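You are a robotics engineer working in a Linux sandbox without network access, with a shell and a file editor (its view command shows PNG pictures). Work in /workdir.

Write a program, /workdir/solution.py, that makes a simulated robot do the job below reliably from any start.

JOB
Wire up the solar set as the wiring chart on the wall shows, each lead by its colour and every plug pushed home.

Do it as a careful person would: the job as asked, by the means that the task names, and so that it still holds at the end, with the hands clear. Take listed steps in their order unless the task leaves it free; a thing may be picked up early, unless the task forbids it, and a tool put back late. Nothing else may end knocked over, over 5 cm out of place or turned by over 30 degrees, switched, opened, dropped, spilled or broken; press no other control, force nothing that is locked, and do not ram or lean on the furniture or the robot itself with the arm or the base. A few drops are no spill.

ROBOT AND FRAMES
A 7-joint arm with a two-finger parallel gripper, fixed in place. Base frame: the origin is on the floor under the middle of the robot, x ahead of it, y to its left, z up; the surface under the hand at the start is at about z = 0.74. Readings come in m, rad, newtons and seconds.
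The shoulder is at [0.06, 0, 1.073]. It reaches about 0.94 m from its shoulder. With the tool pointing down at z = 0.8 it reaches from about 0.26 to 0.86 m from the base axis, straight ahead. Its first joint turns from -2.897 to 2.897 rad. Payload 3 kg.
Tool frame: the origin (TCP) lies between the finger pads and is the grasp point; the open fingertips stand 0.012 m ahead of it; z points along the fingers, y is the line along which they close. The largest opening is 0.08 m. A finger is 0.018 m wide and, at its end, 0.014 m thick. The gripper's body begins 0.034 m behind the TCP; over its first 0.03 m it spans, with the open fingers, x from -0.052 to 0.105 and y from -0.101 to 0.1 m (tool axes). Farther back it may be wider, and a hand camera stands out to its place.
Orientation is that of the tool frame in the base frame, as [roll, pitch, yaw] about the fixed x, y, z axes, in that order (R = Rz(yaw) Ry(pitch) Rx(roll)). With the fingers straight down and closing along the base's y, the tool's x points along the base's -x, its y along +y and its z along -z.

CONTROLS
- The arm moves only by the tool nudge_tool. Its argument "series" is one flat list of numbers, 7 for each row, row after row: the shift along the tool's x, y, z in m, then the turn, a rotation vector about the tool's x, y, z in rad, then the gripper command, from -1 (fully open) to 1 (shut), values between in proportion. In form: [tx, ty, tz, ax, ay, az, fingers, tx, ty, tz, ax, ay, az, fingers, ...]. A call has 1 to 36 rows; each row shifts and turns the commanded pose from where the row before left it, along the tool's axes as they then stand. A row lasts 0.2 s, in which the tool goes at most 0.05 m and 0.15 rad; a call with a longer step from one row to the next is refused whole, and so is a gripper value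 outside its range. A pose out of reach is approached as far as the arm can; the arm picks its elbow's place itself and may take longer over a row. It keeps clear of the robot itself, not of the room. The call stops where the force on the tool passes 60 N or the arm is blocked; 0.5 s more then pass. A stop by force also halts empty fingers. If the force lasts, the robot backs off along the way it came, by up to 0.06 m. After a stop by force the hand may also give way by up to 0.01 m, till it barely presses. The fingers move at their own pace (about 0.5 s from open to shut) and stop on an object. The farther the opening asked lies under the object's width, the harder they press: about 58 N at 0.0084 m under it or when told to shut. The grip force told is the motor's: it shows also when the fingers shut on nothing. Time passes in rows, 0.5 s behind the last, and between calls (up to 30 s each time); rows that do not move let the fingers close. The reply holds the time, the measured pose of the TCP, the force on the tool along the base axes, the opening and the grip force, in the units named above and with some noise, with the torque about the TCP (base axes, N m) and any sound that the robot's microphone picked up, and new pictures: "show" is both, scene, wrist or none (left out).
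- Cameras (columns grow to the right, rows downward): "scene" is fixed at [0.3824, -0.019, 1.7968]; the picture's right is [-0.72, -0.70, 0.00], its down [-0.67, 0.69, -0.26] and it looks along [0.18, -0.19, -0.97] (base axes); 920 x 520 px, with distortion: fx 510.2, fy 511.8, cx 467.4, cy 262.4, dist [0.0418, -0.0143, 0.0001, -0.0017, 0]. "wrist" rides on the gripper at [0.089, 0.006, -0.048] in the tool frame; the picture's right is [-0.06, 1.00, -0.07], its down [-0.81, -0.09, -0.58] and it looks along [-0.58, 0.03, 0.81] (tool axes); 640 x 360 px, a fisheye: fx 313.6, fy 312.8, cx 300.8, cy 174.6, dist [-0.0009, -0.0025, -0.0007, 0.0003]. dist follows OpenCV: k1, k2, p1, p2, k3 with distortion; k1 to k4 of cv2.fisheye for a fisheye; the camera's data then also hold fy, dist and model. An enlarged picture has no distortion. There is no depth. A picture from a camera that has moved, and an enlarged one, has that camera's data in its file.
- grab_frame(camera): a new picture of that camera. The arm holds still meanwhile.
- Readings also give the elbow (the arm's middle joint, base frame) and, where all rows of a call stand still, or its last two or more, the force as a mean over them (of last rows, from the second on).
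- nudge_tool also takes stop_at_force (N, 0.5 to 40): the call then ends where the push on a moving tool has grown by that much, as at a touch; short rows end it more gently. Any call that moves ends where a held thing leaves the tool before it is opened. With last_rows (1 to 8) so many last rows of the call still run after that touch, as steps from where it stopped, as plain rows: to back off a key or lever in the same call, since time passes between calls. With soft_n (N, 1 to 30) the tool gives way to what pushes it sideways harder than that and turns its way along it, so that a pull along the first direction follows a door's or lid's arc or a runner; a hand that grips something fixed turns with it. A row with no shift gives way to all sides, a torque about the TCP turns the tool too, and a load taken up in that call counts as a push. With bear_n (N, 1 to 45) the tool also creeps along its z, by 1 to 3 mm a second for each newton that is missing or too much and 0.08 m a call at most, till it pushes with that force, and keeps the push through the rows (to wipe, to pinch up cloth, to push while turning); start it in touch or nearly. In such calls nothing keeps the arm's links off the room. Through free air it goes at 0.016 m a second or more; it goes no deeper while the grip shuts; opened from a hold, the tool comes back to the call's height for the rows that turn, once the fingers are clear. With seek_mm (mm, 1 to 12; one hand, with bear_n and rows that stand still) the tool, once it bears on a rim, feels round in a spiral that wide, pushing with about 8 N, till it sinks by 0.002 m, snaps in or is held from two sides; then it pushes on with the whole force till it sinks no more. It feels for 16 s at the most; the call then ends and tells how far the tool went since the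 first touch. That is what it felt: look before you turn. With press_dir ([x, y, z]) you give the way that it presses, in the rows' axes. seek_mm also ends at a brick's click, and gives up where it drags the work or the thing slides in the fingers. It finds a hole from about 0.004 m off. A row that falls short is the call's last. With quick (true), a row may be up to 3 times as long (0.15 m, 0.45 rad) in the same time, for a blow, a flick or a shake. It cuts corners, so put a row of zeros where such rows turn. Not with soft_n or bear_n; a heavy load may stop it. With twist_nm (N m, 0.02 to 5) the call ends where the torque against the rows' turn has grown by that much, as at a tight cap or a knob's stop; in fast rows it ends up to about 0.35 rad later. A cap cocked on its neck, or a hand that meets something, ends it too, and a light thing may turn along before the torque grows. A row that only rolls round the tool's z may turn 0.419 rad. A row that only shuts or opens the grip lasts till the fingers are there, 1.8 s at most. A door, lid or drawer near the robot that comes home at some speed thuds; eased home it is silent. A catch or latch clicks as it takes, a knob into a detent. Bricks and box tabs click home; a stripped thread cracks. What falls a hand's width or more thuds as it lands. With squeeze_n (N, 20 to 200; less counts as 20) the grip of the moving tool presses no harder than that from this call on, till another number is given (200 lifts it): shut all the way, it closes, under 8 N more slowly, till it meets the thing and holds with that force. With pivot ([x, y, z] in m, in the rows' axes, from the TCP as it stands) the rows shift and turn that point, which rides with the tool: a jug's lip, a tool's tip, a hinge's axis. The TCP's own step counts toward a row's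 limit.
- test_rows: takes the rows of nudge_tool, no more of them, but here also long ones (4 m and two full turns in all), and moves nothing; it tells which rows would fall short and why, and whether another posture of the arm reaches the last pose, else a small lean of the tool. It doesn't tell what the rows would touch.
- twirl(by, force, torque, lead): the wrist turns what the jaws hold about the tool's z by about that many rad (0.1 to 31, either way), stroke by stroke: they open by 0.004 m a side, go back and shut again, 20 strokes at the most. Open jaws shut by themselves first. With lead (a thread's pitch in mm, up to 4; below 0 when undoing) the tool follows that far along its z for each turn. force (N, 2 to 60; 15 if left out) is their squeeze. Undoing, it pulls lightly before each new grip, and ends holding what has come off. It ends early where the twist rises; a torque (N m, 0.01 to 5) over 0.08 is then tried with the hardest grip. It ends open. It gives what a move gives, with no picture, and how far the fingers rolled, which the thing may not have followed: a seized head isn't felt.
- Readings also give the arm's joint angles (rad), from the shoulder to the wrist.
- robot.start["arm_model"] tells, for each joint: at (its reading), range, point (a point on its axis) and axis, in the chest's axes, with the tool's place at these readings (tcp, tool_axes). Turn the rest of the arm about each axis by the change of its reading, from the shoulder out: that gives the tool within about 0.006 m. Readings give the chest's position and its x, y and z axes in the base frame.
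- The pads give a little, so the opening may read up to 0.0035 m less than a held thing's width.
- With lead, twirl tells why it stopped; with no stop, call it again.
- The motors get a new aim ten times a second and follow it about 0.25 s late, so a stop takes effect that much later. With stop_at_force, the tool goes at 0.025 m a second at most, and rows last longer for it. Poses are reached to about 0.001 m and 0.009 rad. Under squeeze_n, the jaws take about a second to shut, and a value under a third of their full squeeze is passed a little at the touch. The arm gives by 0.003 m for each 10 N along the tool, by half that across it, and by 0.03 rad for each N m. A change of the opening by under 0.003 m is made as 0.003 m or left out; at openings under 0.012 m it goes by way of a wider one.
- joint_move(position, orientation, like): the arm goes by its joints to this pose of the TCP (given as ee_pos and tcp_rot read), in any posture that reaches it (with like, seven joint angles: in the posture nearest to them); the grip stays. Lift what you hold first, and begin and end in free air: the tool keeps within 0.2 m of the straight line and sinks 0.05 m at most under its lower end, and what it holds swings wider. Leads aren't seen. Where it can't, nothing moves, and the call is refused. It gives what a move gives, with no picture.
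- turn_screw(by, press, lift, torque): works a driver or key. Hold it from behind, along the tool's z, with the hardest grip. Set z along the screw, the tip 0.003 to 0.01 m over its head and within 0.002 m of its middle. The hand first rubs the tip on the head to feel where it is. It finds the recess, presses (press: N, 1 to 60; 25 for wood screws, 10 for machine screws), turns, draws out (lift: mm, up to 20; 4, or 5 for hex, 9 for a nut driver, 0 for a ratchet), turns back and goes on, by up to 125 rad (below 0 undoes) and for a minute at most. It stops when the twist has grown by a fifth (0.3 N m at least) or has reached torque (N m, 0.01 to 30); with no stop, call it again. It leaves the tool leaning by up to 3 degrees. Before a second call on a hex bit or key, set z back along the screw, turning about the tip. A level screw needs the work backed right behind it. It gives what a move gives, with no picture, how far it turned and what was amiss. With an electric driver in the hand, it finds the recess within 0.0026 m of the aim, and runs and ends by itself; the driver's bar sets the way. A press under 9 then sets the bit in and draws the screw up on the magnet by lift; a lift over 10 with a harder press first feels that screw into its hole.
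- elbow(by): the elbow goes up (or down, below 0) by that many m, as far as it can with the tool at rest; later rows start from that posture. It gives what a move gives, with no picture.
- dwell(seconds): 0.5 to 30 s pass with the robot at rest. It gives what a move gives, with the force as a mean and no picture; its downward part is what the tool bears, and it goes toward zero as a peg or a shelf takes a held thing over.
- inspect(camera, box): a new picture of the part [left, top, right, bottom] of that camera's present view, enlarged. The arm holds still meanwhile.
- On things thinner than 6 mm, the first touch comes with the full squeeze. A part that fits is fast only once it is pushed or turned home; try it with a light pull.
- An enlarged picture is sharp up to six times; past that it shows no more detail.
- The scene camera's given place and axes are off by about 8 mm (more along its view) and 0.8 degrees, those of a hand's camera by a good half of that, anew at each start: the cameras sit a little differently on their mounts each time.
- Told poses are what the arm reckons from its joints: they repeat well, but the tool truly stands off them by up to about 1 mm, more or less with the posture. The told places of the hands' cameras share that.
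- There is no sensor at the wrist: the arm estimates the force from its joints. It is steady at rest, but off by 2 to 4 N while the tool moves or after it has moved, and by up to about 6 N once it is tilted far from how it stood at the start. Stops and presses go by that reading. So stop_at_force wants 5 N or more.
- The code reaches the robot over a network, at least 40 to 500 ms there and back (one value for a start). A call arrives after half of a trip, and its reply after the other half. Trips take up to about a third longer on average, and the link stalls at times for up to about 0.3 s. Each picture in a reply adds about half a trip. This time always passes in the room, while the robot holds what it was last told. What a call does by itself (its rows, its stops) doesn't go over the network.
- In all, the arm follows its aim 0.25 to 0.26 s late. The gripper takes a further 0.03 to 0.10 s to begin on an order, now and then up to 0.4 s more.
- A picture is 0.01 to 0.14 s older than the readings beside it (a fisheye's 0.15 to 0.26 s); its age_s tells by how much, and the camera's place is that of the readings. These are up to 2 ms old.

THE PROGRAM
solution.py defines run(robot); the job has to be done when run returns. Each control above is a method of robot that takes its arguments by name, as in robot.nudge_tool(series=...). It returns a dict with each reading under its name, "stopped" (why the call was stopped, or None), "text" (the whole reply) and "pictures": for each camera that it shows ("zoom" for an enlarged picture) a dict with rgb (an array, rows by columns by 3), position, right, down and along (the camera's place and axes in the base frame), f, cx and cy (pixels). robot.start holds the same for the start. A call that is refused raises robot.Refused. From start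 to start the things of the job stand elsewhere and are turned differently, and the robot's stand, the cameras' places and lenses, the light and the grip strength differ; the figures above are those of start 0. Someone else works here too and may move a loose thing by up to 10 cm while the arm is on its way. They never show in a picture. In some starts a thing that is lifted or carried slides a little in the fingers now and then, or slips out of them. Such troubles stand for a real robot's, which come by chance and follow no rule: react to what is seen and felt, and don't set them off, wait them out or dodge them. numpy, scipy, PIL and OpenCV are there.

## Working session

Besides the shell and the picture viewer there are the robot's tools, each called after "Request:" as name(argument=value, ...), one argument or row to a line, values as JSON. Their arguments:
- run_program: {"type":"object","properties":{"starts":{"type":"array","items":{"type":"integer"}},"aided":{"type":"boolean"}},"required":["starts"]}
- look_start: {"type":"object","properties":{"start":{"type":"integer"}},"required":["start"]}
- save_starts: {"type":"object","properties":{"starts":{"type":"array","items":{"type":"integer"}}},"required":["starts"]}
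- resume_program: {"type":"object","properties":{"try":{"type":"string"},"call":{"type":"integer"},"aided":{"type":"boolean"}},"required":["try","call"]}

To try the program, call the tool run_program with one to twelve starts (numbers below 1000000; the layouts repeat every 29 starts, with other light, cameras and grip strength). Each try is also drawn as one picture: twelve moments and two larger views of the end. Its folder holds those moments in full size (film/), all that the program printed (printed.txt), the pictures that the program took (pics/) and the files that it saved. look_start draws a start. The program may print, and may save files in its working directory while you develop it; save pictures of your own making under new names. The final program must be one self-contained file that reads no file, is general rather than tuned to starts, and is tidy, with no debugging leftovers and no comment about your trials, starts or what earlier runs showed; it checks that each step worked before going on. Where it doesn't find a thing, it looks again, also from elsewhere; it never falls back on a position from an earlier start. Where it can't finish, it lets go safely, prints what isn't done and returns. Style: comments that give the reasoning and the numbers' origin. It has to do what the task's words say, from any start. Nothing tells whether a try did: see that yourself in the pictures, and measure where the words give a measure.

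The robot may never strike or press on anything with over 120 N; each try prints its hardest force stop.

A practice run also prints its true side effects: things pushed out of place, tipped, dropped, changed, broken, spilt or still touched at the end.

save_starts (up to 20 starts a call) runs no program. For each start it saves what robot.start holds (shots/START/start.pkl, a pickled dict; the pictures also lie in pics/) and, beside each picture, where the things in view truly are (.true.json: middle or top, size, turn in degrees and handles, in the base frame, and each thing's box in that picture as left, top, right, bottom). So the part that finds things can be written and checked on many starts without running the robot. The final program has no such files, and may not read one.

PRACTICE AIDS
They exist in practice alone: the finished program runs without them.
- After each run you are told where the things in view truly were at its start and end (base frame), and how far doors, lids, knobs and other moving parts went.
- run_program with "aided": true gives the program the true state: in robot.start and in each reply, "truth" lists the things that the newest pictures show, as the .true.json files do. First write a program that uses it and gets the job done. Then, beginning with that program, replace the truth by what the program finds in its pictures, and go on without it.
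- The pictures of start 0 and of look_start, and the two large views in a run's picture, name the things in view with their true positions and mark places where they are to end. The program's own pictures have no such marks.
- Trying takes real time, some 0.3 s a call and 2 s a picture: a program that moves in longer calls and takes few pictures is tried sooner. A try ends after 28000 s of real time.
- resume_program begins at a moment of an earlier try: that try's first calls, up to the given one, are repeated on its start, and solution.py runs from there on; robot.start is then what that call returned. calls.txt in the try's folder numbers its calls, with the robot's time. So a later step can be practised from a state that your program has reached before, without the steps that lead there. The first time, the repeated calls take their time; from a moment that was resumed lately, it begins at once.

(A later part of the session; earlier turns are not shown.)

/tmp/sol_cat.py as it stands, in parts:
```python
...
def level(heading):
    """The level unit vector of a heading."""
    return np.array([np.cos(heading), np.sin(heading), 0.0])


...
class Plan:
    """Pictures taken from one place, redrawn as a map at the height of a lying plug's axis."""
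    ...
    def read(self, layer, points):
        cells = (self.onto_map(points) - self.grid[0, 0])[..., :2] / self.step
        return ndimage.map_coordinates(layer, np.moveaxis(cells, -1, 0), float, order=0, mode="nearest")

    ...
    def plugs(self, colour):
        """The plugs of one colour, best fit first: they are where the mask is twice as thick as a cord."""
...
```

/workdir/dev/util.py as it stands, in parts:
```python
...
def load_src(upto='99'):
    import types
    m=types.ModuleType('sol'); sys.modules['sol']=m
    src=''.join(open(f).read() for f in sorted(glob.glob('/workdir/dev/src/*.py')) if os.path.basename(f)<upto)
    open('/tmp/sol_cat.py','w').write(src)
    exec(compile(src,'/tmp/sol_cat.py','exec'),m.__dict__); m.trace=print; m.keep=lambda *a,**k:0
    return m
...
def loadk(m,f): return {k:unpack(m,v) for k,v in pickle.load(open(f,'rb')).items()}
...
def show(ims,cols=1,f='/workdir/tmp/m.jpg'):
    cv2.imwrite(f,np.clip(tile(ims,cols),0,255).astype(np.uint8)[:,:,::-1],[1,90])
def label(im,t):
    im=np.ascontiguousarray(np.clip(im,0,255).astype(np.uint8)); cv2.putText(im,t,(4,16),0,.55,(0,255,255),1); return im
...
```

```bash
cd /workdir/dev; cat src/30_bench.py src/40_sight.py
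```

```text
# ---------------------------------------------------------------- the bench

# The set at its nominal size, measured in calibrated wrist pictures. Its eight sockets stand in
# one line and are numbered from the left.
SOCKET_NAMES = ["the panel", "the lamp", "the controller's PANEL", "the controller's LAMP",
                "the controller's FAN", "the controller's BATTERY", "the fan", "the battery"]
SOCKET_PITCH = 0.044
SOCKET_Y = np.array([0.33, 0.175, *(SOCKET_PITCH * np.array([1.5, 0.5, -0.5, -1.5])), -0.175, -0.33])
SOCKET_HEIGHT = 0.04
RING_RADIUS = 0.0091  # the white ring round each socket


def spot_bench(view, height):
    """Finds the controller's blue top with the battery's red top beside it in a scene picture.
    Gives a score (2 is a perfect match), the bench frame's origin and its heading."""
    step = 0.005
    x, y = np.meshgrid(np.arange(-1.1, 1.2, step), np.arange(-1.15, 1.15, step))
    tops = view.colours(np.dstack([x, y, np.full_like(x, height + 0.1)]))  # both are 0.1 m tall
    hue, saturation, value = cv2.split(cv2.cvtColor(tops / 255, cv2.COLOR_RGB2HSV))
    blue = np.float32((hue > 185) & (hue < 260) & (saturation > 0.3) & (value > 0.15))
    red = np.float32(((hue > 315) | (hue < 30)) & (saturation > 0.58) & (value > 0.2))
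    dx, dy = np.meshgrid(*[np.arange(-26, 27) * step] * 2)
    best = -np.inf, None, None
    for heading in np.arange(-180, 180, 3) * DEG:
        ahead, left = level(heading), level(heading + np.pi / 2)
        deep, wide = dx * ahead[0] + dy * ahead[1], dx * left[0] + dy * left[1]

        def match(mask, width, depth):
            outside = np.maximum(abs(wide) - width / 2, abs(deep) - depth / 2)
            top = outside < 0
            border = (outside > 0.01) & (outside < 0.035) & (deep > -depth / 2)  # the front may show
            return cv2.filter2D(mask, -1, np.float32(top / top.sum() - border / border.sum()))

        offset = SOCKET_Y[-1] * left / step
        score = match(blue, 0.18, 0.055) + ndimage.shift(match(red, 0.15, 0.065), -offset[1::-1], order=0)
        at = np.unravel_index(score.argmax(), score.shape)
        if score[at] > best[0]:
            best = score[at], np.array([x[at], y[at], height]) - 0.028 * ahead, heading
    return best


def find_rings(view):
    """Where the sight lines to the sockets' rings cross the plane x = 0. Drawn on that plane
    a ring is a true circle, however the camera stands."""
    step, half = 0.001, 13
    y, z = np.meshgrid(np.arange(-0.46, 0.46, step), np.arange(-0.03, 0.11, step))
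    grid = np.dstack([0 * y, y, z])
    whiteness = view.colours(grid).min(2)
    distance = np.hypot(*np.meshgrid(*[np.arange(-half, half + 1) * step] * 2))
    radii = RING_RADIUS * np.array([0.78, 0.88, 1.0, 1.12, 1.25])
    scores = np.array([cv2.matchTemplate(
        whiteness, cv2.GaussianBlur(np.float32((distance > 0.38 * r) & (distance < r)), (0, 0), 0.7),
        cv2.TM_CCOEFF_NORMED) for r in radii])
    best = scores.max(0)
    angles = np.linspace(0, 2 * np.pi, 48, endpoint=False)
    spokes = np.c_[0 * angles, np.cos(angles), np.sin(angles)]
    harmonics = np.c_[np.ones(48), spokes[:, 1:], np.cos(2 * angles), np.sin(2 * angles)]
    rings = []
    for i, j in np.argwhere((best > 0.65) & (best == ndimage.maximum_filter(best, 15))):
        centre, radius = grid[i + half, j + half], radii[scores[:, i, j].argmax()]
        for _ in range(3):
            along = np.linspace(0.7, 1.25, 45) * radius
            fall = -np.gradient(view.colours(centre + spokes[:, None] * along[:, None]).mean(2), axis=1)
            weight = np.maximum(fall - 0.5 * fall.max(1, keepdims=True), 0) + 1e-9
            rim = weight @ along / weight.sum(1)
            fit = np.linalg.lstsq(harmonics, rim, rcond=None)[0]
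            radius, centre = fit[0], centre + [0, fit[1], fit[2]]
        # Letters and half-hidden rings are not this round; very slanting views are not exact.
        if np.std(harmonics @ fit - rim) < 0.0003 and unit(centre - view.place)[0] > 0.5:
            rings.append(centre)
    return np.array(rings).reshape(-1, 3)


def name_rings(view, rings):
    """Tells which socket each ring belongs to: {socket number: ring}. A rough bench frame shifts,
    stretches and tapers the row of rings, so the likeliest such change is searched for."""
    if len(rings) < 4:
        return {}
    rings = rings[abs(rings[:, 2] - np.median(rings[:, 2])) < 0.025]
    aside = rings[:, 1] - view.place[1]
    changes = np.array(list(itertools.product(
        np.arange(-0.06, 0.061, 0.004), np.arange(-0.2, 0.21, 0.02), np.arange(-0.3, 0.31, 0.1))))
    moved = rings[:, 1] + changes @ np.array([aside ** 0, aside, aside ** 2])
    miss = abs(moved[:, :, None] - SOCKET_Y)
    cost = (np.minimum(miss.min(2) / 0.012, 1) ** 2).sum(1) + ((changes / [0.08, 0.4, 0.8]) ** 2).sum(1)
    named = {int(row.argmin()): ring for row, ring in zip(miss[cost.argmin()], rings) if row.min() < 0.012}
    return named if len(named) >= 4 else {}


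def adjust(sightings):
    """Solves for the sockets' places and the camera's mounting error together.
    Gives both, and by how much each sight line misses its socket."""
    numbers, places, lines, tools = (np.array(column) for column in zip(*sightings))
    nominal = np.c_[0 * SOCKET_Y, SOCKET_Y, np.full(8, SOCKET_HEIGHT)].ravel()

    def misses(x):
        to_socket = x[6:].reshape(8, 3)[numbers] - places - tools @ x[:3]
        return np.cross(to_socket, Rotation.from_rotvec(tools @ x[3:6]).apply(lines))

    def residuals(x):
        # Each term is scaled by its spread: a sight line, the mount's shift and turn, the rough frame.
        return np.r_[misses(x).ravel() / 0.0003, x[:3] / 0.008, x[3:6] / 0.008, (x[6:] - nominal) / 0.1]

    x = least_squares(residuals, np.r_[np.zeros(6), nominal], x_scale=0.001, loss="soft_l1").x
    return x[6:].reshape(8, 3), x[:6], np.linalg.norm(misses(x), axis=1)


def survey(hand):
    """Sights the sockets with the hand turned in many ways, which also calibrates its camera.
    Puts the bench frame on them, and gives their places and the set's size against the nominal."""
    # x, y, z, heading, tilt, roll; the hand stays 0.06 m short of the devices, twice the rough frame's error.
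    stations = [(-0.18, 0, 0.18, 0, 5, 0), (-0.15, 0.1, 0.17, 30, 0, 0), (-0.13, 0.29, 0.14, 0, 5, 0),
                (-0.15, 0.22, 0.15, -30, 5, 0), (-0.15, 0.05, 0.17, 0, 0, 22), (-0.11, 0, 0.09, 0, 14, 0),
                (-0.15, -0.16, 0.15, 35, 10, 0), (-0.15, -0.12, 0.15, -35, 10, 0),
                (-0.15, -0.2, 0.15, 0, 15, -22), (-0.1, -0.28, 0.09, 0, 22, 0)]
    sightings = []
    for aside in (0, 0.03, -0.03):  # a second round from elsewhere if the fingers hid too much
        for x, y, z, *angles in stations:
            if hand.move((np.array([x, y + aside, z]), attitude(*np.array(angles) * DEG)), speed=0.15):
                hand.rest()
                view = hand.look()
                keep("survey", view=view, axes=hand.axes)  #DEV
                sightings += [(number, view.place, unit(ring - view.place), hand.axes)
                              for number, ring in name_rings(view, find_rings(view)).items()]
        if len(sightings) < 24:
            continue
        sockets, mount_error, misses = adjust(sightings)
        seen = np.bincount([s[0] for s, miss in zip(sightings, misses) if miss < 0.001], minlength=8)
        trace("survey", seen, len(misses), np.sort(misses)[[len(misses) // 2, -1]] * 1000, mount_error * 1000)  #DEV
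        if seen.min() >= 2:
            middle = sockets[2:6].mean(0)
            size = np.linalg.norm(sockets[2] - sockets[5]) / (3 * SOCKET_PITCH)
            origin = middle - size * SOCKET_HEIGHT * UP
            heading = -np.arctan(np.polyfit(sockets[:, 1], sockets[:, 0], 1)[0])
            hand.mount_error = mount_error
            hand.shift_frame(origin, heading)
            trace("frame change", origin, heading / DEG, "size", size)  #DEV
            return (sockets - origin) @ turn(heading * UP), size
    raise Setback("the sockets were not found")


# ---------------------------------------------------------------- the chart and the leads, by sight

# Range of hue (degrees) and least saturation, once the light's cast is taken out.
HUES = {"yellow": (28, 72, 0.46), "green": (85, 175, 0.26), "red": (-35, 20, 0.38)}
COLOURS = [*HUES, "white"]
DEVICE_SOCKETS, CONTROLLER_SOCKETS = [0, 1, 6, 7], [2, 3, 4, 5]
BENCH_FRONT, BENCH_SIDE = -0.268, 0.465

# A plug at its nominal size: a square body with the pin ahead and a tapering boot behind.
PLUG_WIDTH, PLUG_LENGTH, PIN_LENGTH, BOOT_LENGTH = 0.013, 0.03, 0.008, 0.011
CORD_WIDTH = 0.0045
CORD_STEP = 0.005  # between the points of a traced cord


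def colour_masks(relative):
    """Which pixels have each lead's colour, given their ratio to a neutral background."""
    hue, saturation, value = cv2.split(cv2.cvtColor(np.float32(relative), cv2.COLOR_RGB2HSV))
    masks = {colour: ((hue - low) % 360 < high - low) & (saturation * np.minimum(2.2 * value, 1) > least)
             for colour, (low, high, least) in HUES.items()}
    # White is 1.2 to 1.9 times as bright as the bench. Its edge is cut at a quarter of the contrast,
    # and is sharp, which that of a patch of light is not.
    excess = relative.mean(2) - 1
    bright = (saturation < 0.28) & (excess > np.maximum(0.09, 0.25 * ndimage.maximum_filter(excess, 7)))
    parts, count = ndimage.label(bright)
    rims = parts * ~ndimage.binary_erosion(bright)
    sharpness = ndimage.median(ndimage.morphological_gradient(np.maximum(excess, -0.02), 5), rims, np.arange(count + 1))
    masks["white"] = bright & (sharpness > 0.15)[parts]
    return masks


def chart_wiring(view):
    """The two sockets that the chart joins by each colour, or None if it is not plain to read.
    The chart hangs 0.18 m behind the sockets; its lines are read where they leave the devices'
    boxes and where they enter the controller's."""
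    y, z = np.meshgrid(np.arange(-0.2, 0.2, 0.001), np.arange(0.222, 0.32, 0.001))
    sheet = view.colours(np.dstack([np.full_like(y, 0.18), y, z]))
    masks = colour_masks(sheet / (np.median(sheet, (0, 1)) + 1))
    wiring = {colour: [] for colour in COLOURS}
    for sockets, pitch, height in ((DEVICE_SOCKETS, 0.105, 0.3), (CONTROLLER_SOCKETS, 0.064, 0.234)):
        windows = [(abs(y - column * pitch) < 0.02) & (abs(z - height) < 0.012) for column in (1.5, 0.5, -0.5, -1.5)]
        # A line fills a fifth of its window; the white one is the one that leaves it blank.
        found = [next((c for c in HUES if masks[c][window].mean() > 0.06), "white") for window in windows]
        if len(set(found)) < 4:
            return None
        for colour, socket in zip(found, sockets):
            wiring[colour].append(socket)
    return {colour: sorted(sockets) for colour, sockets in wiring.items()}


def read_chart(hand):
    for place in ((-0.2, 0, 0.42), (-0.15, 0.08, 0.4), (-0.15, -0.08, 0.45)):
        if hand.move((np.array(place), attitude(0, 30 * DEG))):
            hand.rest()
            wiring = chart_wiring(hand.zoom(np.array([[0.18, y, z] for y in (-0.25, 0.25) for z in (0.15, 0.4)])))
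            if wiring:
                return wiring
    raise Setback("the wiring chart could not be read")


@dataclass(eq=False)
class End:
    """A loose end of a lead: the middle of its plug's body and where the pin points. If the plug
    is not to be seen, the place is where the lead goes out of sight, and there is no heading."""
    place: np.ndarray
    heading: float = None
    misfit: float = None


class Plan:
    """Pictures taken from one place, redrawn as a map at the height of a lying plug's axis."""

    def __init__(self, views, size, low, high, step):
        self.size, self.step, self.eye = size, step, views[0].place
        x, y = np.mgrid[low[0]:high[0]:step, low[1]:high[1]:step]
        self.grid = np.dstack([x, y, np.full_like(x, size * PLUG_WIDTH / 2)])
        # The map ends under the sockets' white rings, and short of the frame that shows at the bench's corners.
        far = self.onto_map(np.array([0, 0, size * (SOCKET_HEIGHT - RING_RADIUS) - 0.002]))[0]
        margins = np.array([view.margin(self.grid) for view in views])
        self.seen = (margins.max(0) > 1) & (x < far) & (abs(y) < BENCH_SIDE - np.where(x < BENCH_FRONT + 0.004, 0.025, 0.01))
        bare = self.seen & (x > BENCH_FRONT + 0.005) & (x < -0.008)
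        self.relative = np.zeros_like(self.grid)
        for number, view in enumerate(views):
            colours = cv2.GaussianBlur(view.colours(self.grid), (0, 0), 0.0005 / step)
            part, sample = margins.argmax(0) == number, bare & (margins[number] > 1)
            if sample.any():
                self.relative[part] = (colours / self.background(colours, sample))[part]
        self.masks = {colour: self.seen & ndimage.binary_opening(mask, np.ones((round(0.002 / step),) * 2))
                      for colour, mask in colour_masks(self.relative).items()}

    def background(self, colours, sample):
        """The bench top's own colour, shadows included: the median over 0.06 m, in which leads are few."""
        stride = round(0.004 / self.step)
        tint = colours / (np.median(colours[sample], 0) + 1)
        sample = sample & (tint.min(2) > 0.8 * tint.max(2))
        thinned = np.where(sample[..., None], colours, np.nan)[::stride, ::stride]
        padded = np.pad(thinned, ((7, 7), (7, 7), (0, 0)), constant_values=np.nan)
        windows = np.lib.stride_tricks.sliding_window_view(padded, (15, 15), (0, 1))[::2, ::2]
        known = sample[::2 * stride, ::2 * stride]
        median = np.ones((*known.shape, 3), np.float32)
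        median[known] = np.nanmedian(windows[known], (2, 3))
        nearest = ndimage.distance_transform_edt(~known, return_distances=False, return_indices=True)
        return cv2.resize(median[tuple(nearest)], colours.shape[1::-1]) + 0.1

    def onto_map(self, points):
        """Where points at any height appear on the map."""
        return self.eye + (points - self.eye) * (self.grid[0, 0, 2] - self.eye[2]) / (points[..., 2:] - self.eye[2])

    def read(self, layer, points):
        cells = (self.onto_map(points) - self.grid[0, 0])[..., :2] / self.step
        return ndimage.map_coordinates(layer, np.moveaxis(cells, -1, 0), float, order=0, mode="nearest")

    def socket_colour(self, socket):
        """The colour of the plug that sticks in a socket, or None. Another cord may lie across it."""
        top = socket + self.size * np.array([[x, y, PLUG_WIDTH / 2] for x in np.linspace(-0.024, -0.014, 6)
                                             for y in np.linspace(-0.004, 0.004, 9)])
        shares = {colour: self.read(mask, top).mean() for colour, mask in self.masks.items()}
        return max(shares, key=shares.get) if sum(shares.values()) > 0.7 else None

    def outline(self, colour, points, middle, heading):
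        """About how far the points lie outside the outline of a plug and the start of its cord.
        Seen at a slant, the top is drawn away from the camera and the underside towards it."""
        half_width, half_length = self.size * PLUG_WIDTH / 2, self.size * PLUG_LENGTH / 2
        axes = turn(heading * UP)[:2, :2]
        slant = (middle - self.eye[:2]) @ axes / (self.eye[2] - half_width) + 1e-9
        # The rounded edges cut a fifth off that, and a white plug's flanks are as dim as the bench.
        top, bottom = half_width * np.array([0.8, 0.4 if colour == "white" else -0.8])
        along, across = ((points - middle) @ axes - slant * (top + bottom) / 2).T
        smear, normal = abs(slant) * (top - bottom) / 2, unit(slant[::-1] * [1, -1])
        body = np.max([abs(along) - half_length - smear[0], abs(across) - half_width - smear[1],
                       abs(along * normal[0] + across * normal[1]) - abs(normal) @ [half_length, half_width]], 0)
        radius = np.interp(-along - half_length, [0, self.size * BOOT_LENGTH], [0.65 * half_width, CORD_WIDTH / 2])
        return np.minimum(body, np.maximum(abs(across) - radius * np.hypot(1, slant[1]), along))

    def fit_plug(self, colour, guess):
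        """Fits the outline to the colour's mask. Other leads may lie on top, so their pixels don't count."""
        hidden = ~self.seen | np.any([mask for other, mask in self.masks.items() if other != colour], 0)
        fit = np.r_[guess[:2], 0.0]
        for headings in (np.arange(0, 360, 10) * DEG, None):
            near = (np.linalg.norm(self.grid[..., :2] - fit[:2], axis=2) < 0.028) & ~hidden
            points, mask = self.grid[near][:, :2], self.masks[colour][near]

            def misses(x):
                return 0.5 - 0.5 * np.tanh(self.outline(colour, points, x[:2], x[2]) / self.step) - mask

            if headings is None:
                starts = [fit]
            else:
                heading = min(headings, key=lambda h: np.sum(misses(np.r_[fit[:2], h]) ** 2))
                starts = [np.r_[fit[:2], heading + flip] for flip in (0, np.pi)]
            best = min((least_squares(misses, x, x_scale=[0.001, 0.001, 0.1], max_nfev=25) for x in starts),
                       key=lambda result: result.cost)
            fit = best.x
        # The misfit is a share of the body's area, taken close to the axis, as its own cord may run alongside.
        corridor = abs((points - fit[:2]) @ level(fit[2] + np.pi / 2)[:2]) < 0.011
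        misfit = np.sum(best.fun[corridor] ** 2) * self.step ** 2 / (PLUG_WIDTH * PLUG_LENGTH)
        return End(np.r_[fit[:2], self.grid[0, 0, 2]], wrap(fit[2]), misfit)

    def plugs(self, colour):
        """The plugs of one colour, best fit first: they are where the mask is twice as thick as a cord."""
        depth = ndimage.distance_transform_edt(self.masks[colour]) * self.step
        thick, count = ndimage.label(depth > 0.004)
        cores = [(thick == n) & (depth > 0.75 * depth[thick == n].max()) for n in range(1, count + 1)]
        found = []
        for plug in sorted((self.fit_plug(colour, self.grid[core].mean(0)) for core in cores), key=lambda p: p.misfit):
            # Two cords side by side are as thick, but leave over a third of the outline empty.
            if plug.misfit < 0.33 and all(np.linalg.norm(plug.place - other.place) > 0.01 for other in found):
                found.append(plug)
        return found

    def sticks_out(self, colour, socket):
        """How far short of home a socket's plug is, by the rear of its body."""
        length = self.size * PLUG_LENGTH
        plug = self.fit_plug(colour, self.onto_map(socket - length / 2 * AHEAD))
        return self.onto_map(socket - length * AHEAD)[0] - (plug.place[0] - length / 2)

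    def cord(self, colour, start=None, end=None):
        """The line along a lead. An end that is not given is as far as the lead shows."""
        stride = round(0.002 / self.step)
        points = self.grid[::stride, ::stride][self.masks[colour][::stride, ::stride]]
        if len(points) < 20:
            return None
        tree = cKDTree(points)
        # Hops of up to 0.04 m pass under other leads; their steep price keeps the line on the mask elsewhere.
        hops = tree.sparse_distance_matrix(tree, 0.04, output_type="coo_matrix").tocsr()
        hops.data *= 1 + np.minimum(hops.data / 0.004, 3)
        parts = csgraph.connected_components(hops)[1]
        main = np.flatnonzero(parts == np.bincount(parts).argmax())

        def farthest(first):
            return main[csgraph.dijkstra(hops, indices=first)[main].argmax()]

        def nearest(point):
            return main[np.linalg.norm(points[main] - point, axis=1).argmin()]

        first = farthest(main[0]) if start is None else nearest(start)
        route = [farthest(first) if end is None else nearest(end)]
        before = csgraph.dijkstra(hops, indices=first, return_predecessors=True)[1]
        while route[-1] != first:
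            route.append(before[route[-1]])
        line = np.array([points[near].mean(0) for near in tree.query_ball_point(points[route[::-1]], 0.007)])
        length = np.r_[0, np.linalg.norm(np.diff(line, axis=0), axis=1).cumsum()]
        if length[-1] < 0.03:
            return None
        return np.array([np.interp(np.arange(0, length[-1], CORD_STEP), length, column) for column in line.T]).T
```

```bash
cd /workdir/dev; cat build.sh rep.py summ.py seq.py t6.py mkres.py util.py; ls /workdir /workdir/tries 2>/dev/null | head -100
```

```text
cd /workdir/dev && cat src/*.py > ../solution.py && python3 -m py_compile ../solution.py && wc -l ../solution.py
class F:
    def __init__(s,f): s.f='/workdir/dev/src/'+f; s.s=open(s.f).read()
    def __enter__(s): return s
    def __exit__(s,t,*a):
        if t is None: open(s.f,'w').write(s.s)
    def rep(s,a,b):
        assert s.s.count(a)==1,(s.s.count(a),a)
        s.s=s.s.replace(a,b)
    def cut(s,a,b,new):
        assert s.s.count(a)==1,(s.s.count(a),a)
        i=s.s.index(a); j=s.s.index(b,i) if b else len(s.s); s.s=s.s[:i]+new+s.s[j:]
import sys,glob,re
for d in sorted(glob.glob(f'/workdir/runs/{sys.argv[1]}*'),key=lambda d:int(d.split('start')[1])):
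    try: L=open(d+'/trace.txt').read().split('\n')
    except: print(d,'no trace'); continue
    o=[''];last='';k=''
    for l in L:
        if l.startswith('=='): last=l; k=l.split()[1]
        elif l.startswith('plug_in'): o.append(l.split()[1][0]+l.split()[-1])
        elif l.startswith('tug'): o.append('T'+l.split()[1][0]+l.split('index')[1].split()[0])
        elif l.startswith('press'): o.append('P'+l.split()[1])
        elif l.startswith('    push'):
            w=l.split(); o[-1]+='o' if w[1]=='rim' else "'"+w[2] if 'snap' in w[1] else '!'+w[2]
        elif 'SETBACK' in l: o[-1]+='<'+k+' '+l.split('[')[0][10:].strip()[-22:]+'>'
        elif 'HEARD' in l: o[-1]+='{'+l[8:]+'}'
        elif l.startswith('move:') and o: o[-1]+='(OOR)' if 'reach' in l else '(STOP '+k+')'
        elif l.startswith('clear'): o[-1]='C'+o[-1][1:]
        elif 'CAUGHT' in l: o[-1]+='(CAUGHT '+k+')'
        elif l.startswith('  at socket'): o[-1]+='[AS '+l[13:40]+']'
        elif l.startswith('swing'): o[-1]+='~'
    print(d.split('start')[1],' '.join(last.split()[2:4]),last[last.find('['):last.find(']')+1],'\n     ',' '.join(o))
from util import *
m=load_src()
def mosaic(k,step=0.0022):
    x,y=np.meshgrid(np.arange(0.08,-0.35,-step),np.arange(0.5,-0.5,-step),indexing='ij')
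    g=np.dstack([x,y,0*x+0.006])
    for v in k['views']: v.rgb=cv2.GaussianBlur(v.rgb,(0,0),step/0.002)
    c=np.array([v.colours(g) for v in k['views']]); w=np.array([v.margin(g) for v in k['views']])
    for i in range(len(c)): c[i]*=135/np.median(c[i][(w[i]>0)&(x<0)&(x>-.26)&(abs(y)<.45)],0)
    return np.take_along_axis(c,w.argmax(0)[None,...,None],0)[0]
if __name__=='__main__':
    ims=[]
    for r in sys.argv[1:]:
        r,*sl=r.split(':'); sl=slice(*[int(x) if x else None for x in sl]) if sl else slice(None)
        for f in sorted(glob.glob(f'../runs/{r}/k*_over.pkl'))[sl]:
            ims.append(label(mosaic(loadk(m,f)),f.split('/')[2][9:]+' '+os.path.basename(f)[:4]))
    show(ims,4)
from util import *
import time,types
m=load_src()
def mkjob(k,s):
    st=pickle.load(open(f'../shots/{s%29}/start.pkl','rb'))
    h=m.Hand(types.SimpleNamespace(start=st)); h.origin,h.frame=k['origin'],k['frame']
    j=object.__new__(m.Job); j.hand=h; j.sockets=k['S']; j.size=k['size']; j.wiring={'yellow': [0, 2], 'green': [4, 6], 'red': [5, 7], 'white': [1, 3]}
    j.home=k.get('home',set()); j.failures=k.get('failures',[]); j.withdraw=lambda a:0; j.grips=k.get('grips',[]); j.cleared=k.get('cleared',m.Counter())
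    it=iter(k['views']); h.zoom=lambda p:next(it)
    j.locate_leads(j.overlook(0)); return j
if __name__=='__main__':
  import seq
  ims=[]
  for a in sys.argv[1:]:
    r,n=a.split(':'); k=loadk(m,f'../runs/{r}/k{int(n):03d}_over.pkl')
    j=mkjob(k,int(r.split('start')[1]))
    t=time.time(); st=j.next_step(); print('   ->',a,st and (st[0],st[2].func.__name__,st[2].args[-1] if len(st[2].args)>1 else ''),round(time.time()-t,1))
    im=label(seq.mosaic(k),a[9:]); px=lambda p:(int((0.5-p[1])/0.0022),int((0.08-p[0])/0.0022))
    if st:
        cv2.circle(im,px(st[1]),6,(255,0,255),1)
        if st[2].func.__name__=='tug':
            P=st[2].args[0]; cv2.arrowedLine(im,px(P[0][0]),px(P[-1][0]),(0,0,255),1)
            for p,R in (P[0],P[-1]): cv2.line(im,px(p+R[:,1]*.026),px(p-R[:,1]*.026),(0,0,0),1)
    ims.append(im)
  show(ims,4)
# usage: mkres.py run kNN gap  -> solution.py that resumes the job with the state of that overview
from util import *
m=load_src(); k=loadk(m,f'../runs/{sys.argv[1]}/k{int(sys.argv[2]):03d}_over.pkl')
s=''.join(open(f).read() for f in sorted(glob.glob('src/*.py')))
s+=f'''
def run(robot):
    robot.start=dict(robot.start); robot.start["pictures"]=robot.grab_frame(camera="wrist")["pictures"]
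    robot.start.setdefault("arm_model",{pickle.load(open('../shots/%d/start.pkl'%(int(sys.argv[1].split('start')[1])%29),'rb'))['arm_model']!r})
    hand=Hand(robot); hand.origin=np.array({k['origin'].tolist()}); hand.frame=np.array({k['frame'].tolist()}); hand.mount_error=np.array({k['mount'].tolist()}); hand.aim=hand.place,hand.axes; hand.gap={sys.argv[3]}
    job=Job(hand); S=np.array({k['S'].tolist()}); job.home={k['home']!r}; job.room=Room(S,{k['size']},job.home)
    job.find_bench=job.let_go
    globals()["survey"]=lambda h:(S,{k['size']}); globals()["read_chart"]=lambda h:{{'yellow': [0, 2], 'green': [4, 6], 'red': [5, 7], 'white': [1, 3]}}
    job.work(); print(job.home)
'''
open('../solution.py','w').write(s)
import json,glob,pickle,sys,os
import numpy as np, cv2
np.set_printoptions(precision=4,suppress=True,linewidth=170)
def loadp(f):
    f=f.replace('.png','').replace('.json','')
    p=json.load(open(f+'.json')); p['rgb']=cv2.imread(f+'.png')[:,:,::-1].copy(); return p
def load_src(upto='99'):
    import types
    m=types.ModuleType('sol'); sys.modules['sol']=m
    src=''.join(open(f).read() for f in sorted(glob.glob('/workdir/dev/src/*.py')) if os.path.basename(f)<upto)
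    open('/tmp/sol_cat.py','w').write(src)
    exec(compile(src,'/tmp/sol_cat.py','exec'),m.__dict__); m.trace=print; m.keep=lambda *a,**k:0
    return m
def unpack(m,v):
    if isinstance(v,list): return [unpack(m,x) for x in v]
    if isinstance(v,tuple) and len(v)==2 and isinstance(v[0],str) and isinstance(v[1],dict):
        o=object.__new__(getattr(m,v[0])); o.__dict__.update(v[1])
        if v[0]=='View': o.rgb=cv2.imdecode(o.rgb,1).astype(np.float32)
        return o
    return v
def loadk(m,f): return {k:unpack(m,v) for k,v in pickle.load(open(f,'rb')).items()}
def tile(ims,cols):
    h=max(i.shape[0] for i in ims); w=max(i.shape[1] for i in ims)
    ims=[np.pad(i,((0,h-i.shape[0]),(0,w-i.shape[1]),(0,0))) for i in ims]
    while len(ims)%cols: ims.append(np.zeros_like(ims[0]))
    return np.vstack([np.hstack(ims[i:i+cols]) for i in range(0,len(ims),cols)])
def show(ims,cols=1,f='/workdir/tmp/m.jpg'):
    cv2.imwrite(f,np.clip(tile(ims,cols),0,255).astype(np.uint8)[:,:,::-1],[1,90])
def label(im,t):
    im=np.ascontiguousarray(np.clip(im,0,255).astype(np.uint8)); cv2.putText(im,t,(4,16),0,.55,(0,255,255),1); return im
RGB=dict(yellow=(255,255,0),green=(0,255,0),red=(255,0,0),white=(0,200,255))
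def draw_plan(m,P,plugs={},cords={},zoom=1,masks=True):
    im=np.clip(P.relative*130,0,255).astype(np.uint8)
    im[~P.seen]//=2
    im=cv2.resize(im,None,fx=zoom,fy=zoom,interpolation=cv2.INTER_LINEAR)
    px=lambda p:tuple(int(round(v)) for v in (((p-P.grid[0,0])[1::-1]/P.step+.5)*zoom-.5))
    if masks:
        for c,k in P.masks.items():
            k=cv2.resize(k.astype(np.uint8),im.shape[1::-1],interpolation=cv2.INTER_NEAREST)
            cv2.drawContours(im,cv2.findContours(k,cv2.RETR_LIST,cv2.CHAIN_APPROX_NONE)[0],-1,RGB[c],1)
    for c,L in cords.items():
        if L is not None:
            for p in L: cv2.circle(im,px(p),1,(0,0,0),-1)
    for c,pl in plugs.items():
        for p in pl:
            cv2.line(im,px(p.middle),px(p.middle+m.level(p.heading)*.035),(255,0,255),1); cv2.circle(im,px(p.middle),2,(0,0,255),-1)
    return np.ascontiguousarray(im[::-1,::-1])
/workdir:
__pycache__
dev
pics
runs
shots
solution.py
start0
tmp
```

```bash
cd /workdir/dev; cp -r src src_v3; python3 summ.py 024; python3 seq.py 024_start149:0:16
```

```text
145 t=932 YWYWGRGR [1, -2, 0, 2, -1, 0, -1, 0] 
       y2'16 Ty1 y0'16 r7'23 Tr9 r5'19 Cg1 Cw1 g6'25 Tg1 g4'20 w1'23 Tw9 w3'18
146 t=1094 YWYWGRGR [0, 4, 2, 4, 0, 2, 0, 1] 
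       r7'14 Cw1 r5'19 Cg1 y2'15 Ty5~~~<k27  cannot follow the way> Ty3~~~<k28  cannot follow the way> Ty9~~~<k29  cannot follow the way> Ty1h~~~<k30  cannot follow the way> Ty0h(OOR)(OOR)(OOR)(OOR)(OOR)(OOR)(OOR)(OOR)(OOR)(OOR)(OOR)(OOR)(OOR)(OOR)(OOR)(OOR) y0'11 Cw1 Cg1 w1'14(OOR) w3'19 g6~~~<k54  cannot follow the way> Tg1 g6'14 Tg0h Tg9 Tg1h g4'13
149 t=662 YWYW.R.R [1, 1, 1, 5, 1, 0] 
       y0~~~'15 Cg3 y2'13 r5'16 Tr13 r7'18 w1'14 Tw9(STOP k35)<k35 s now the measured one> Tw11 w3'13 Tg39B<k46  along as the tool got>
153 t=935 YWYWGRGR [0, -1, 0, 0, 2, 1, 1, 1] 
       r7'18 r5'19 y0'18 Cg1 y2'17 Cw1h Cg1 g6'18 Tg1 g4'22 w1(OOR)[AS a pose is out of reach]<k43 e plug did not go home>(OOR) w1'17 Tw9 w3'18
157 t=1013 YWYWGRGR [0, 1, 0, 3, -1, 1, 0, -1] 
       r7'17 r5'16 Ty1h<k19 came down on something> Ty1h<k21 came down on something> Ty25 y0'18 Ty5 y2'18 Tw5 Tw3 Cg1 w1'17 Tw7 w3'18 g6(OOR)<k51 a pose is out of reach>(OOR) Tg5 g6'15 Tg13 Tg1h g4'17
162 t=1323 YWYWGRGR [-1, 3, 0, 4, 0, 0, 0, 0] 
       Tw1 r7'15 Cw1 Tr3 r5'12 Ty1 Cg1 Ty5 Ty5 Ty3 Ty3 y2'14 Ty23 y0'15 Tg13 Cg1 Cw1 w1!45<k53 e plug did not go home> w1'8 Tw7(STOP k61) w3'14 g6'16 Tg0h(STOP k71) Tg11 g4'14
163 t=1394 YWYWGRGR [0, -1, 1, 1, -1, 0, 0, 0] 
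       r7'30 Tr1h r5'23 y0'24 Ty11 Ty7 Ty11(OOR) Ty13 Ty9 Ty11 Ty11 Ty1(OOR)(OOR)(OOR)(OOR)(OOR)(OOR)(OOR)(OOR)(OOR)(OOR)(OOR)(OOR) Ty1 Cg43 y2'21 Tw9 w1'24 Tw9 w3'21 Tg1h g6'23 Tg29 Tg37 Tg33 Tg1h g4'22
166 t=1029 YWYWGRGR [1, 3, 1, 3, 0, 1, -1, 0] 
       Tg11(STOP k11)(STOP k11) Tg5 Cg1 y2'23 Ty21(STOP k21) y0'14 Tr1 r5'24 Tr11 r7'22 Tw1h Cg1 Cw1 w1'19 Tw1h w3'23 g6'27 Tg11 g4'37
170 t=1140 YWYWGRGR [1, 3, 2, 4, 1, 0, 1, 0] 
       Tr11 r5'16 Tr21 r7'11 Cw7(STOP k38) Cw7 g6'8 g4'7 Ty13 Ty7 y2'14 Ty7 y0'13 w1'10 Tw7 w3'8
171 t=848 YWYWGRGR [0, 4, 2, 5, 0, 1, 1, 0] 
       y0'7 Cg1 y2'11 r7'10 r5'8 Cw1 Cg1 w1'13 Tw9 Tw1h w3'6 g6~'6 Tg9 g4'7
172 t=1024 YWYWGRGR [1, 5, 2, 7, 1, 2, 0, 2] 
       r5'9 Tr7(STOP k15) r7'7 y0'15 Ty3 y2'10(OOR) Cw7 w1'22 Tw9(STOP k37)(STOP k37) w3'7 g6'8(OOR)(OOR)(OOR) Tg1h<k49  along as the tool got>(CAUGHT k49) Tg5 g4'7
173 t=954 YWYWGRGR [0, 0, 2, 3, 0, 0, 0, 1] 
       Tw5(STOP k11)(STOP k11) y0'15 y2'12 Tr9 r7'11 Tr9 Tr1 r5'11 Cw1 g6'14 Tg9 g4'14 w1'12 Tw7(STOP k51) w3'12
```

View /workdir/tmp/m.jpg

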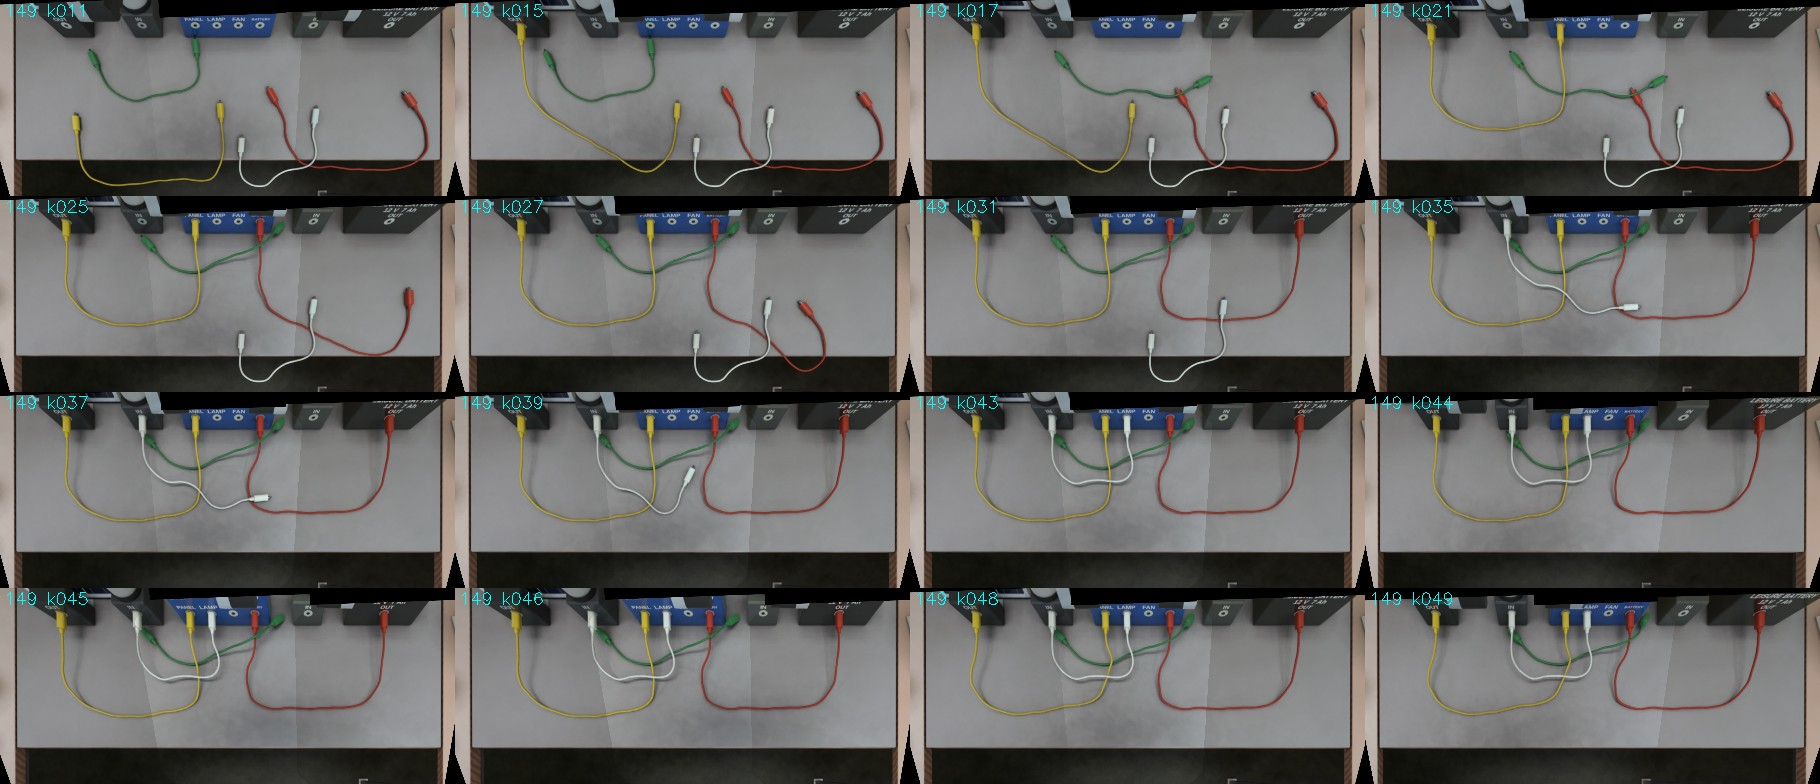

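```bash
cd /workdir/runs; awk '/== k27/,/== k33/' 024_start146/trace.txt | cut -c1-420 | head -70; head -5 024_start146/trace.txt | cut -c1-300; grep frame 024_start146/trace.txt | cut -c1-400
```

```text
== k27 t=316 ..Y..R.R out [2, 1, 1] y(-153,378,0,0.13) g(-31,295,-24,0.14) g(-120,128,-27,0.16) w(-115,-128,-8,0.08) w(-152,-269,2,0.10)
tug yellow end [-0.154  0.379] index 5 spot [-0.179  0.379] goal [-0.2   0.34] [ 28.  28.  10. -28.] avoid []
test_rows: would fall short: row 7 (row 7: the arm would meet the robot's body; short by 0.01 m and 0.0 rad; another posture of the arm reaches the last pose) [1.211, -0.284, 0.01, 2.108, -0.091, 1.562, -0.365]
swing 0
test_rows: would fall short: row 7 (row 7: the arm would meet the robot's body; short by 0.02 m and 0.0 rad; another posture of the arm reaches the last pose) [1.784, -0.445, 0.007, 2.438, 0.061, 0.984, -0.33]
swing 1
joint_move refused
test_rows: would fall short: row 7 (row 7: the arm would meet the robot's body; short by 0.02 m and 0.0 rad; another posture of the arm reaches the last pose) [1.784, -0.447, 0.009, 2.44, 0.061, 0.984, -0.328]
swing -1
test_rows: would fall short: row 7 (row 7: the arm would meet the robot's body; short by 0.021 m and 0.0 rad; another posture of the arm reaches the last pose) [2.44, -0.539, -0.578, 2.431, -0.297, 1.012, -0.047]
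  SETBACK the arm cannot follow the way [-0.1993  0.2638  0.3805] [ 1.309   0.3696 -0.4   ] 0.0241

== k28 t=332 ..Y..R.R out [2, 2, 1] y(-152,378,0,0.14) g(-31,295,-24,0.15) g(-120,128,-26,0.16) w(-115,-128,-9,0.08) w(-152,-269,2,0.10)
tug yellow end [-0.152  0.379] index 3 spot [-0.167  0.379] goal [-0.185  0.33 ] [ 26.  26.  28. -26.] avoid []
test_rows: would fall short: row 2, 3, 4, 5, 6, 7 (row 2: the arm would meet the robot's body; short by 0.115 m and 0.0 rad; another posture of the arm reaches the last pose) [1.199, -0.284, 0.021, 2.108, -0.086, 1.562, -0.368]
swing 0
test_rows: would fall short: row 2, 3, 4, 5, 6, 7 (row 2: the arm would meet the robot's body; short by 0.103 m and 0.0 rad; another posture of the arm reaches the last pose) [1.731, -0.579, 0.054, 2.658, 0.267, 0.604, -0.442]
swing 1
joint_move refused
test_rows: would fall short: row 2, 3, 4, 5, 6, 7 (row 2: the arm would meet the robot's body; short by 0.103 m and 0.0 rad; another posture of the arm reaches the last pose) [1.731, -0.581, 0.056, 2.66, 0.267, 0.606, -0.44]
swing -1
test_rows: would fall short: row 2, 3, 4, 5, 6, 7 (row 2: the arm would meet the robot's body; short by 0.109 m and 0.0 rad; another posture of the arm reaches the last pose) [2.218, -0.632, -0.431, 2.658, -0.248, 0.602, -0.066]
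  SETBACK the arm cannot follow the way [-0.1998  0.2642  0.3801] [1.251  2.1714 1.4   ] 0.0241

== k29 t=349 ..Y..R.R out [2, 2, 1] y(-153,378,0,0.14) g(-31,295,-24,0.14) g(-120,128,-26,0.16) w(-115,-128,-8,0.08) w(-152,-268,2,0.10)
tug yellow end [-0.154  0.379] index 9 spot [-0.199  0.377] goal [-0.215  0.33 ] [ 29.  29.  10. -29.] avoid []
test_rows: would fall short: row 2, 3, 4, 5, 6, 7 (row 2: the arm would meet the robot's body; short by 0.081 m and 0.0 rad; another posture of the arm reaches the last pose) [1.203, -0.283, 0.019, 2.105, -0.091, 1.566, -0.361]
swing 0
test_rows: would fall short: row 2, 3, 4, 5, 6, 7 (row 2: the arm would meet the robot's body; short by 0.081 m and 0.0 rad; another posture of the arm reaches the last pose) [1.815, -0.443, -0.024, 2.435, 0.052, 0.99, -0.335]
swing 1
joint_move refused
test_rows: would fall short: row 2, 3, 4, 5, 6, 7 (row 2: the arm would meet the robot's body; short by 0.081 m and 0.0 rad; another posture of the arm reaches the last pose) [1.815, -0.443, -0.024, 2.436, 0.052, 0.988, -0.335]
swing -1
test_rows: would fall short: row 2, 3, 4, 5, 6, 7 (row 2: the arm would meet the robot's body; short by 0.081 m and 0.0 rad; another posture of the arm reaches the last pose) [2.438, -0.541, -0.579, 2.433, -0.295, 1.014, -0.065]
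  SETBACK the arm cannot follow the way [-0.1993  0.2625  0.3806] [ 0.4952 -0.2116  0.    ] 0.0241

== k30 t=366 ..Y..R.R out [2, 1, 1] y(-153,378,0,0.13) g(-31,295,-24,0.15) g(-120,128,-27,0.16) w(-115,-128,-8,0.08) w(-152,-269,3,0.11)
tug yellow end [-0.154  0.379] index 1h spot [-0.159  0.379] goal [-0.17  0.34] [ 26.  26.  28. -26.] avoid []
test_rows: would fall short: row 2, 3, 4, 5, 6 (row 2: the arm would meet the robot's body; short by 0.108 m and 0.0 rad; another posture of the arm reaches the last pose) [1.201, -0.286, 0.019, 2.11, -0.089, 1.56, -0.367]
swing 0
test_rows: would fall short: row 2, 3, 4, 5, 6 (row 2: the arm would meet the robot's body; short by 0.111 m and 0.0 rad; another posture of the arm reaches the last pose) [1.73, -0.579, 0.058, 2.656, 0.264, 0.609, -0.435]
swing 1
joint_move refused
test_rows: would fall short: row 2, 3, 4, 5, 6 (row 2: the arm would meet the robot's body; short by 0.111 m and 0.0 rad; another posture of the arm reaches the last pose) [1.73, -0.574, 0.058, 2.655, 0.264, 0.606, -0.436]
swing -1
test_rows: would fall short: row 2, 3, 4, 5, 6, 7 (row 2: the arm would meet the robot's body; short by 0.11 m and 0.0 rad; another posture of the arm reaches the last pose) [2.218, -0.634, -0.431, 2.66, -0.26, 0.599, -0.061]
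  SETBACK the arm cannot follow the way [-0.1998  0.2636  0.3795] [-0.2369  2.7063  1.4   ] 0.0241

== k31 t=382 ..Y..R.R out [1, 1, 0] y(-152,379,1,0.13) g(-31,296,-24,0.14) g(-120,128,-27,0.16) w(-114,-128,-8,0.08) w(-152,-268,2,0.10)
tug yellow end [-0.152  0.379] index 0h spot [-0.152  0.379] goal [-0.17  0.33] [ 26.  26.  28. -26.] avoid []
  tug grip [-0.1554  0.3766  0.0214] 0.0119 59.1
  tug end 0.0119 59.0
test_rows: would fall short: row 1, 2 (row 1: the arm would meet the robot's body; short by 0.019 m and 0.0 rad; another posture of the arm reaches the last pose) [1.909, 0.616, 0.216, 2.506, 0.695, -0.532, -0.234]
test_rows: would fall short: row 1, 2 (row 1: the arm would meet the robot's body; short by 0.019 m and 0.0 rad; another posture of the arm reaches the last pose) [1.909, 0.616, 0.216, 2.506, 0.695, -0.532, -0.234]
test_rows: would fall short: row 1, 2 (row 1: the arm would meet the robot's body; short by 0.019 m and 0.0 rad; another posture of the arm reaches the last pose) [1.909, 0.616, 0.216, 2.506, 0.695, -0.532, -0.234]
test_rows: would fall short: row 1, 2 (row 1: the arm would meet the robot's body; short by 0.035 m and 0.0 rad; another posture of the arm reaches the last pose) [1.909, 0.616, 0.216, 2.506, 0.695, -0.532, -0.234]
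test_rows: would fall short: row 1, 2 (row 1: the arm would meet the robot's body; short by 0.106 m and 0.314 rad; another posture of the arm reaches the last pose) [1.909, 0.616, 0.216, 2.506, 0.695, -0.532, -0.234]
test_rows: would fall short: row 1, 2 (row 1: the arm would meet the robot's body; short by 0.082 m and 0.244 rad; another posture of the arm reaches the last pose) [1.909, 0.616, 0.216, 2.506, 0.695, -0.532, -0.234]
move: None ["out of reach, approached as far as the arm can: row 3 (row 3: the arm would meet the robot's body; short by 0.035 m and 0.0 rad)"] [2.005, 0.335, 0.216, 2.684, 0.878, -0.44, -0.298]
move: None ["out of reach, approached as far as the arm can: row 2 (row 2: the arm would meet the robot's body; short by 0.023 m and 0.0 rad)"] [1.693, 0.234, 0.595, 2.599, 1.421, -0.421, -0.838]
test_rows: would fall short: row 2 (row 2: joint 5, 6 at its end (1 is at the shoulder); short by 0.006 m and 0.0 rad; another posture of the arm reaches the last pose) [1.693, 0.234, 0.595, 2.599, 1.421, -0.421, -0.838]
test_rows: would fall short: row 2 (row 2: the arm would meet the robot's body; short by 0.133 m and 0.279 rad; another posture of the arm reaches the last pose) [1.693, 0.234, 0.595, 2.599, 1.421, -0.421, -0.838]
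test_rows: would fall short: row 2 (row 2: joint 6 at its end (1 is at the shoulder); short by 0.087 m and 0.192 rad; another posture of the arm reaches the last pose) [1.693, 0.234, 0.595, 2.599, 1.421, -0.421, -0.838]
test_rows: would fall short: row 1, 2 (row 1: the arm would meet the robot's body; short by 0.06 m and 0.0 rad; another posture of the arm reaches the last pose) [1.693, 0.234, 0.595, 2.599, 1.421, -0.421, -0.838]
test_rows: would fall short: row 1, 2 (row 1: the arm would meet the robot's body; short by 0.06 m and 0.349 rad; no clear posture reaches the last pose from here; it does with the tool turned by [-0.262, 0.0, 0.0] rad about the base axes) [1.693, 0.234, 0.595, 2.599, 1.421, -0.421, -0.838]
test_rows: would fall short: row 2 (row 2: joint 5, 6 at its end (1 is at the shoulder); short by 0.134 m and 0.0 rad; another posture of the arm reaches the last pose) [1.693, 0.234, 0.595, 2.599, 1.421, -0.421, -0.838]
move: None ["out of reach, approached as far as the arm can: row 1 (row 1: the arm would meet the robot's body; short by 0.03 m and 0.0 rad)"] [1.693, 0.236, 0.595, 2.599, 1.421, -0.421, -0.838]
move: None ["out of reach, approached as far as the arm can: row 2 (row 2: the arm would meet the robot's body; short by 0.035 m and 0.0 rad)"] [1.36, 0.178, 0.956, 2.55, 1.74, -0.449, -1.162]
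test_rows: would fall short: row 2 (row 2: joint 6 at its end (1 is at the shoulder); short by 0.021 m and 0.0 rad; another posture of the arm reaches the last pose) [1.36, 0.178, 0.956, 2.55, 1.74, -0.449, -1.162]
test_rows: would fall short: row 2 (row 2: the arm would meet the robot's body; short by 0.13 m and 0.349 rad; another posture of the arm reaches the last pose) [1.36, 0.178, 0.956, 2.55, 1.74, -0.449, -1.162]
survey [5 4 7 9 8 7 6 5] 51 [0.1435 0.312 ] [ 4.5292 -0.1387 -0.7603 -4.7939  2.0299 -2.1656]
frame change [0.0104 0.0115 0.002 ] -1.6633884805952346 size 1.0311254805110204
sockets [[  -0.9688    0.0311    0.0777   -0.0006   -0.0723   -0.0048   -0.2456   -0.8012]
 [ 330.386   175.1128   68.0325   22.7288  -22.6854  -68.076  -175.0202 -329.8492]
 [  41.0314   41.2234   41.1676   41.2636   41.2867   41.2622   41.3052   41.6684]] {'yellow': [0, 2], 'green': [4, 6], 'red': [5, 7], 'white': [1, 3]} frame [0.2145 0.6368 0.742 ] [-0.0233  0.9997]
frame change [0.0104 0.0115 0.002 ] -1.6633884805952346 size 1.0311254805110204
 [  41.0314   41.2234   41.1676   41.2636   41.2867   41.2622   41.3052   41.6684]] {'yellow': [0, 2], 'green': [4, 6], 'red': [5, 7], 'white': [1, 3]} frame [0.2145 0.6368 0.742 ] [-0.0233  0.9997]
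```

```bash
cd /workdir/runs; awk '/== k71/,/== k73/' 024_start162/trace.txt | cut -c1-520; ls 024_start162 | head -20; grep -n -i "stop" 024_start162/calls.txt | tail -12 | cut -c1-260
```

```text
== k71 t=1177 YWYW.RGR out [-1, 2, 0, 3, 0, 0, 0] g(-90,75,43,0.12)
tug green end [-0.09   0.075] index 0h spot [-0.09   0.075] goal [-0.11  0.  ] [19. 19. 28. 16.] avoid []
move: stopped in row 1: the force on the tool passed its limit at 60 N (the readings are from after the stop); the commanded pose is now the measured one [] [0.735, 0.611, 0.138, 2.096, 2.014, 0.059, -2.274]
  tug grip [-0.0945  0.0749  0.0214] 0.0115 37.9
  tug end 0.0115 36.4

== k73 t=1221 YWYW.RGR out [-1, 4, 1, 3, 1, 0, 0] g(-118,36,32,0.19)
calls.txt
film
film.png
k001_survey.pkl
k002_survey.pkl
k003_survey.pkl
k004_survey.pkl
k005_survey.pkl
k006_survey.pkl
k007_survey.pkl
k008_survey.pkl
k009_survey.pkl
k010_survey.pkl
k011_over.pkl
k012_pads.pkl
k013_over.pkl
k014_close.pkl
k015_held.pkl
k016_pads.pkl
k017_over.pkl
```

```bash
cd /workdir/dev; cat > t14.py <<'E'
from util import *
from multiprocessing import Pool
m=load_src()
def one(f):
    k=loadk(m,f)
    if 'spot' not in k: return None
    spot=k['spot']; P=m.Plan([k['view']],k['size'],spot-.06,spot+.06,.0005)
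    col=max(P.masks,key=lambda c:P.masks[c][108:132,108:132].sum())
    pl=[p for p in P.plugs(col) if np.linalg.norm(p.place-spot)<.025]
    if not pl: return None
    p=pl[0]; al=k['size']*np.linspace(0,m.PLUG_LENGTH/2+m.PIN_LENGTH+.002,26)
    pts=p.place+al[:,None]*m.level(p.heading)+.005*m.UP
    hit={c:int(P.read(mk,pts).sum()) for c,mk in P.masks.items() if c!=col}
    im=np.clip(P.relative*130,0,255).astype(np.uint8)[::-1,::-1][30:-30,30:-30]
    return f,col,hit,im
if __name__=='__main__':
    fs=sorted(glob.glob('../runs/0[12]*/k*_close.pkl'))
    R=[r for r in Pool(8).map(one,fs) if r]
    print(len(fs),len(R))
    ims=[]
    for f,col,hit,im in R:
        if max(hit.values()): ims.append(label(im,f.split('/')[2].replace('start','')+f.split('/')[3][1:4]+max(hit,key=hit.get)[0]+str(max(hit.values()))))
    print(len(ims)); show(ims[:60],10)
E
nproc; time OMP_NUM_THREADS=1 python3 t14.py
```

```text
2
425 425
13
real	0m31.542s
user	1m0.554s
sys	0m0.963s
```

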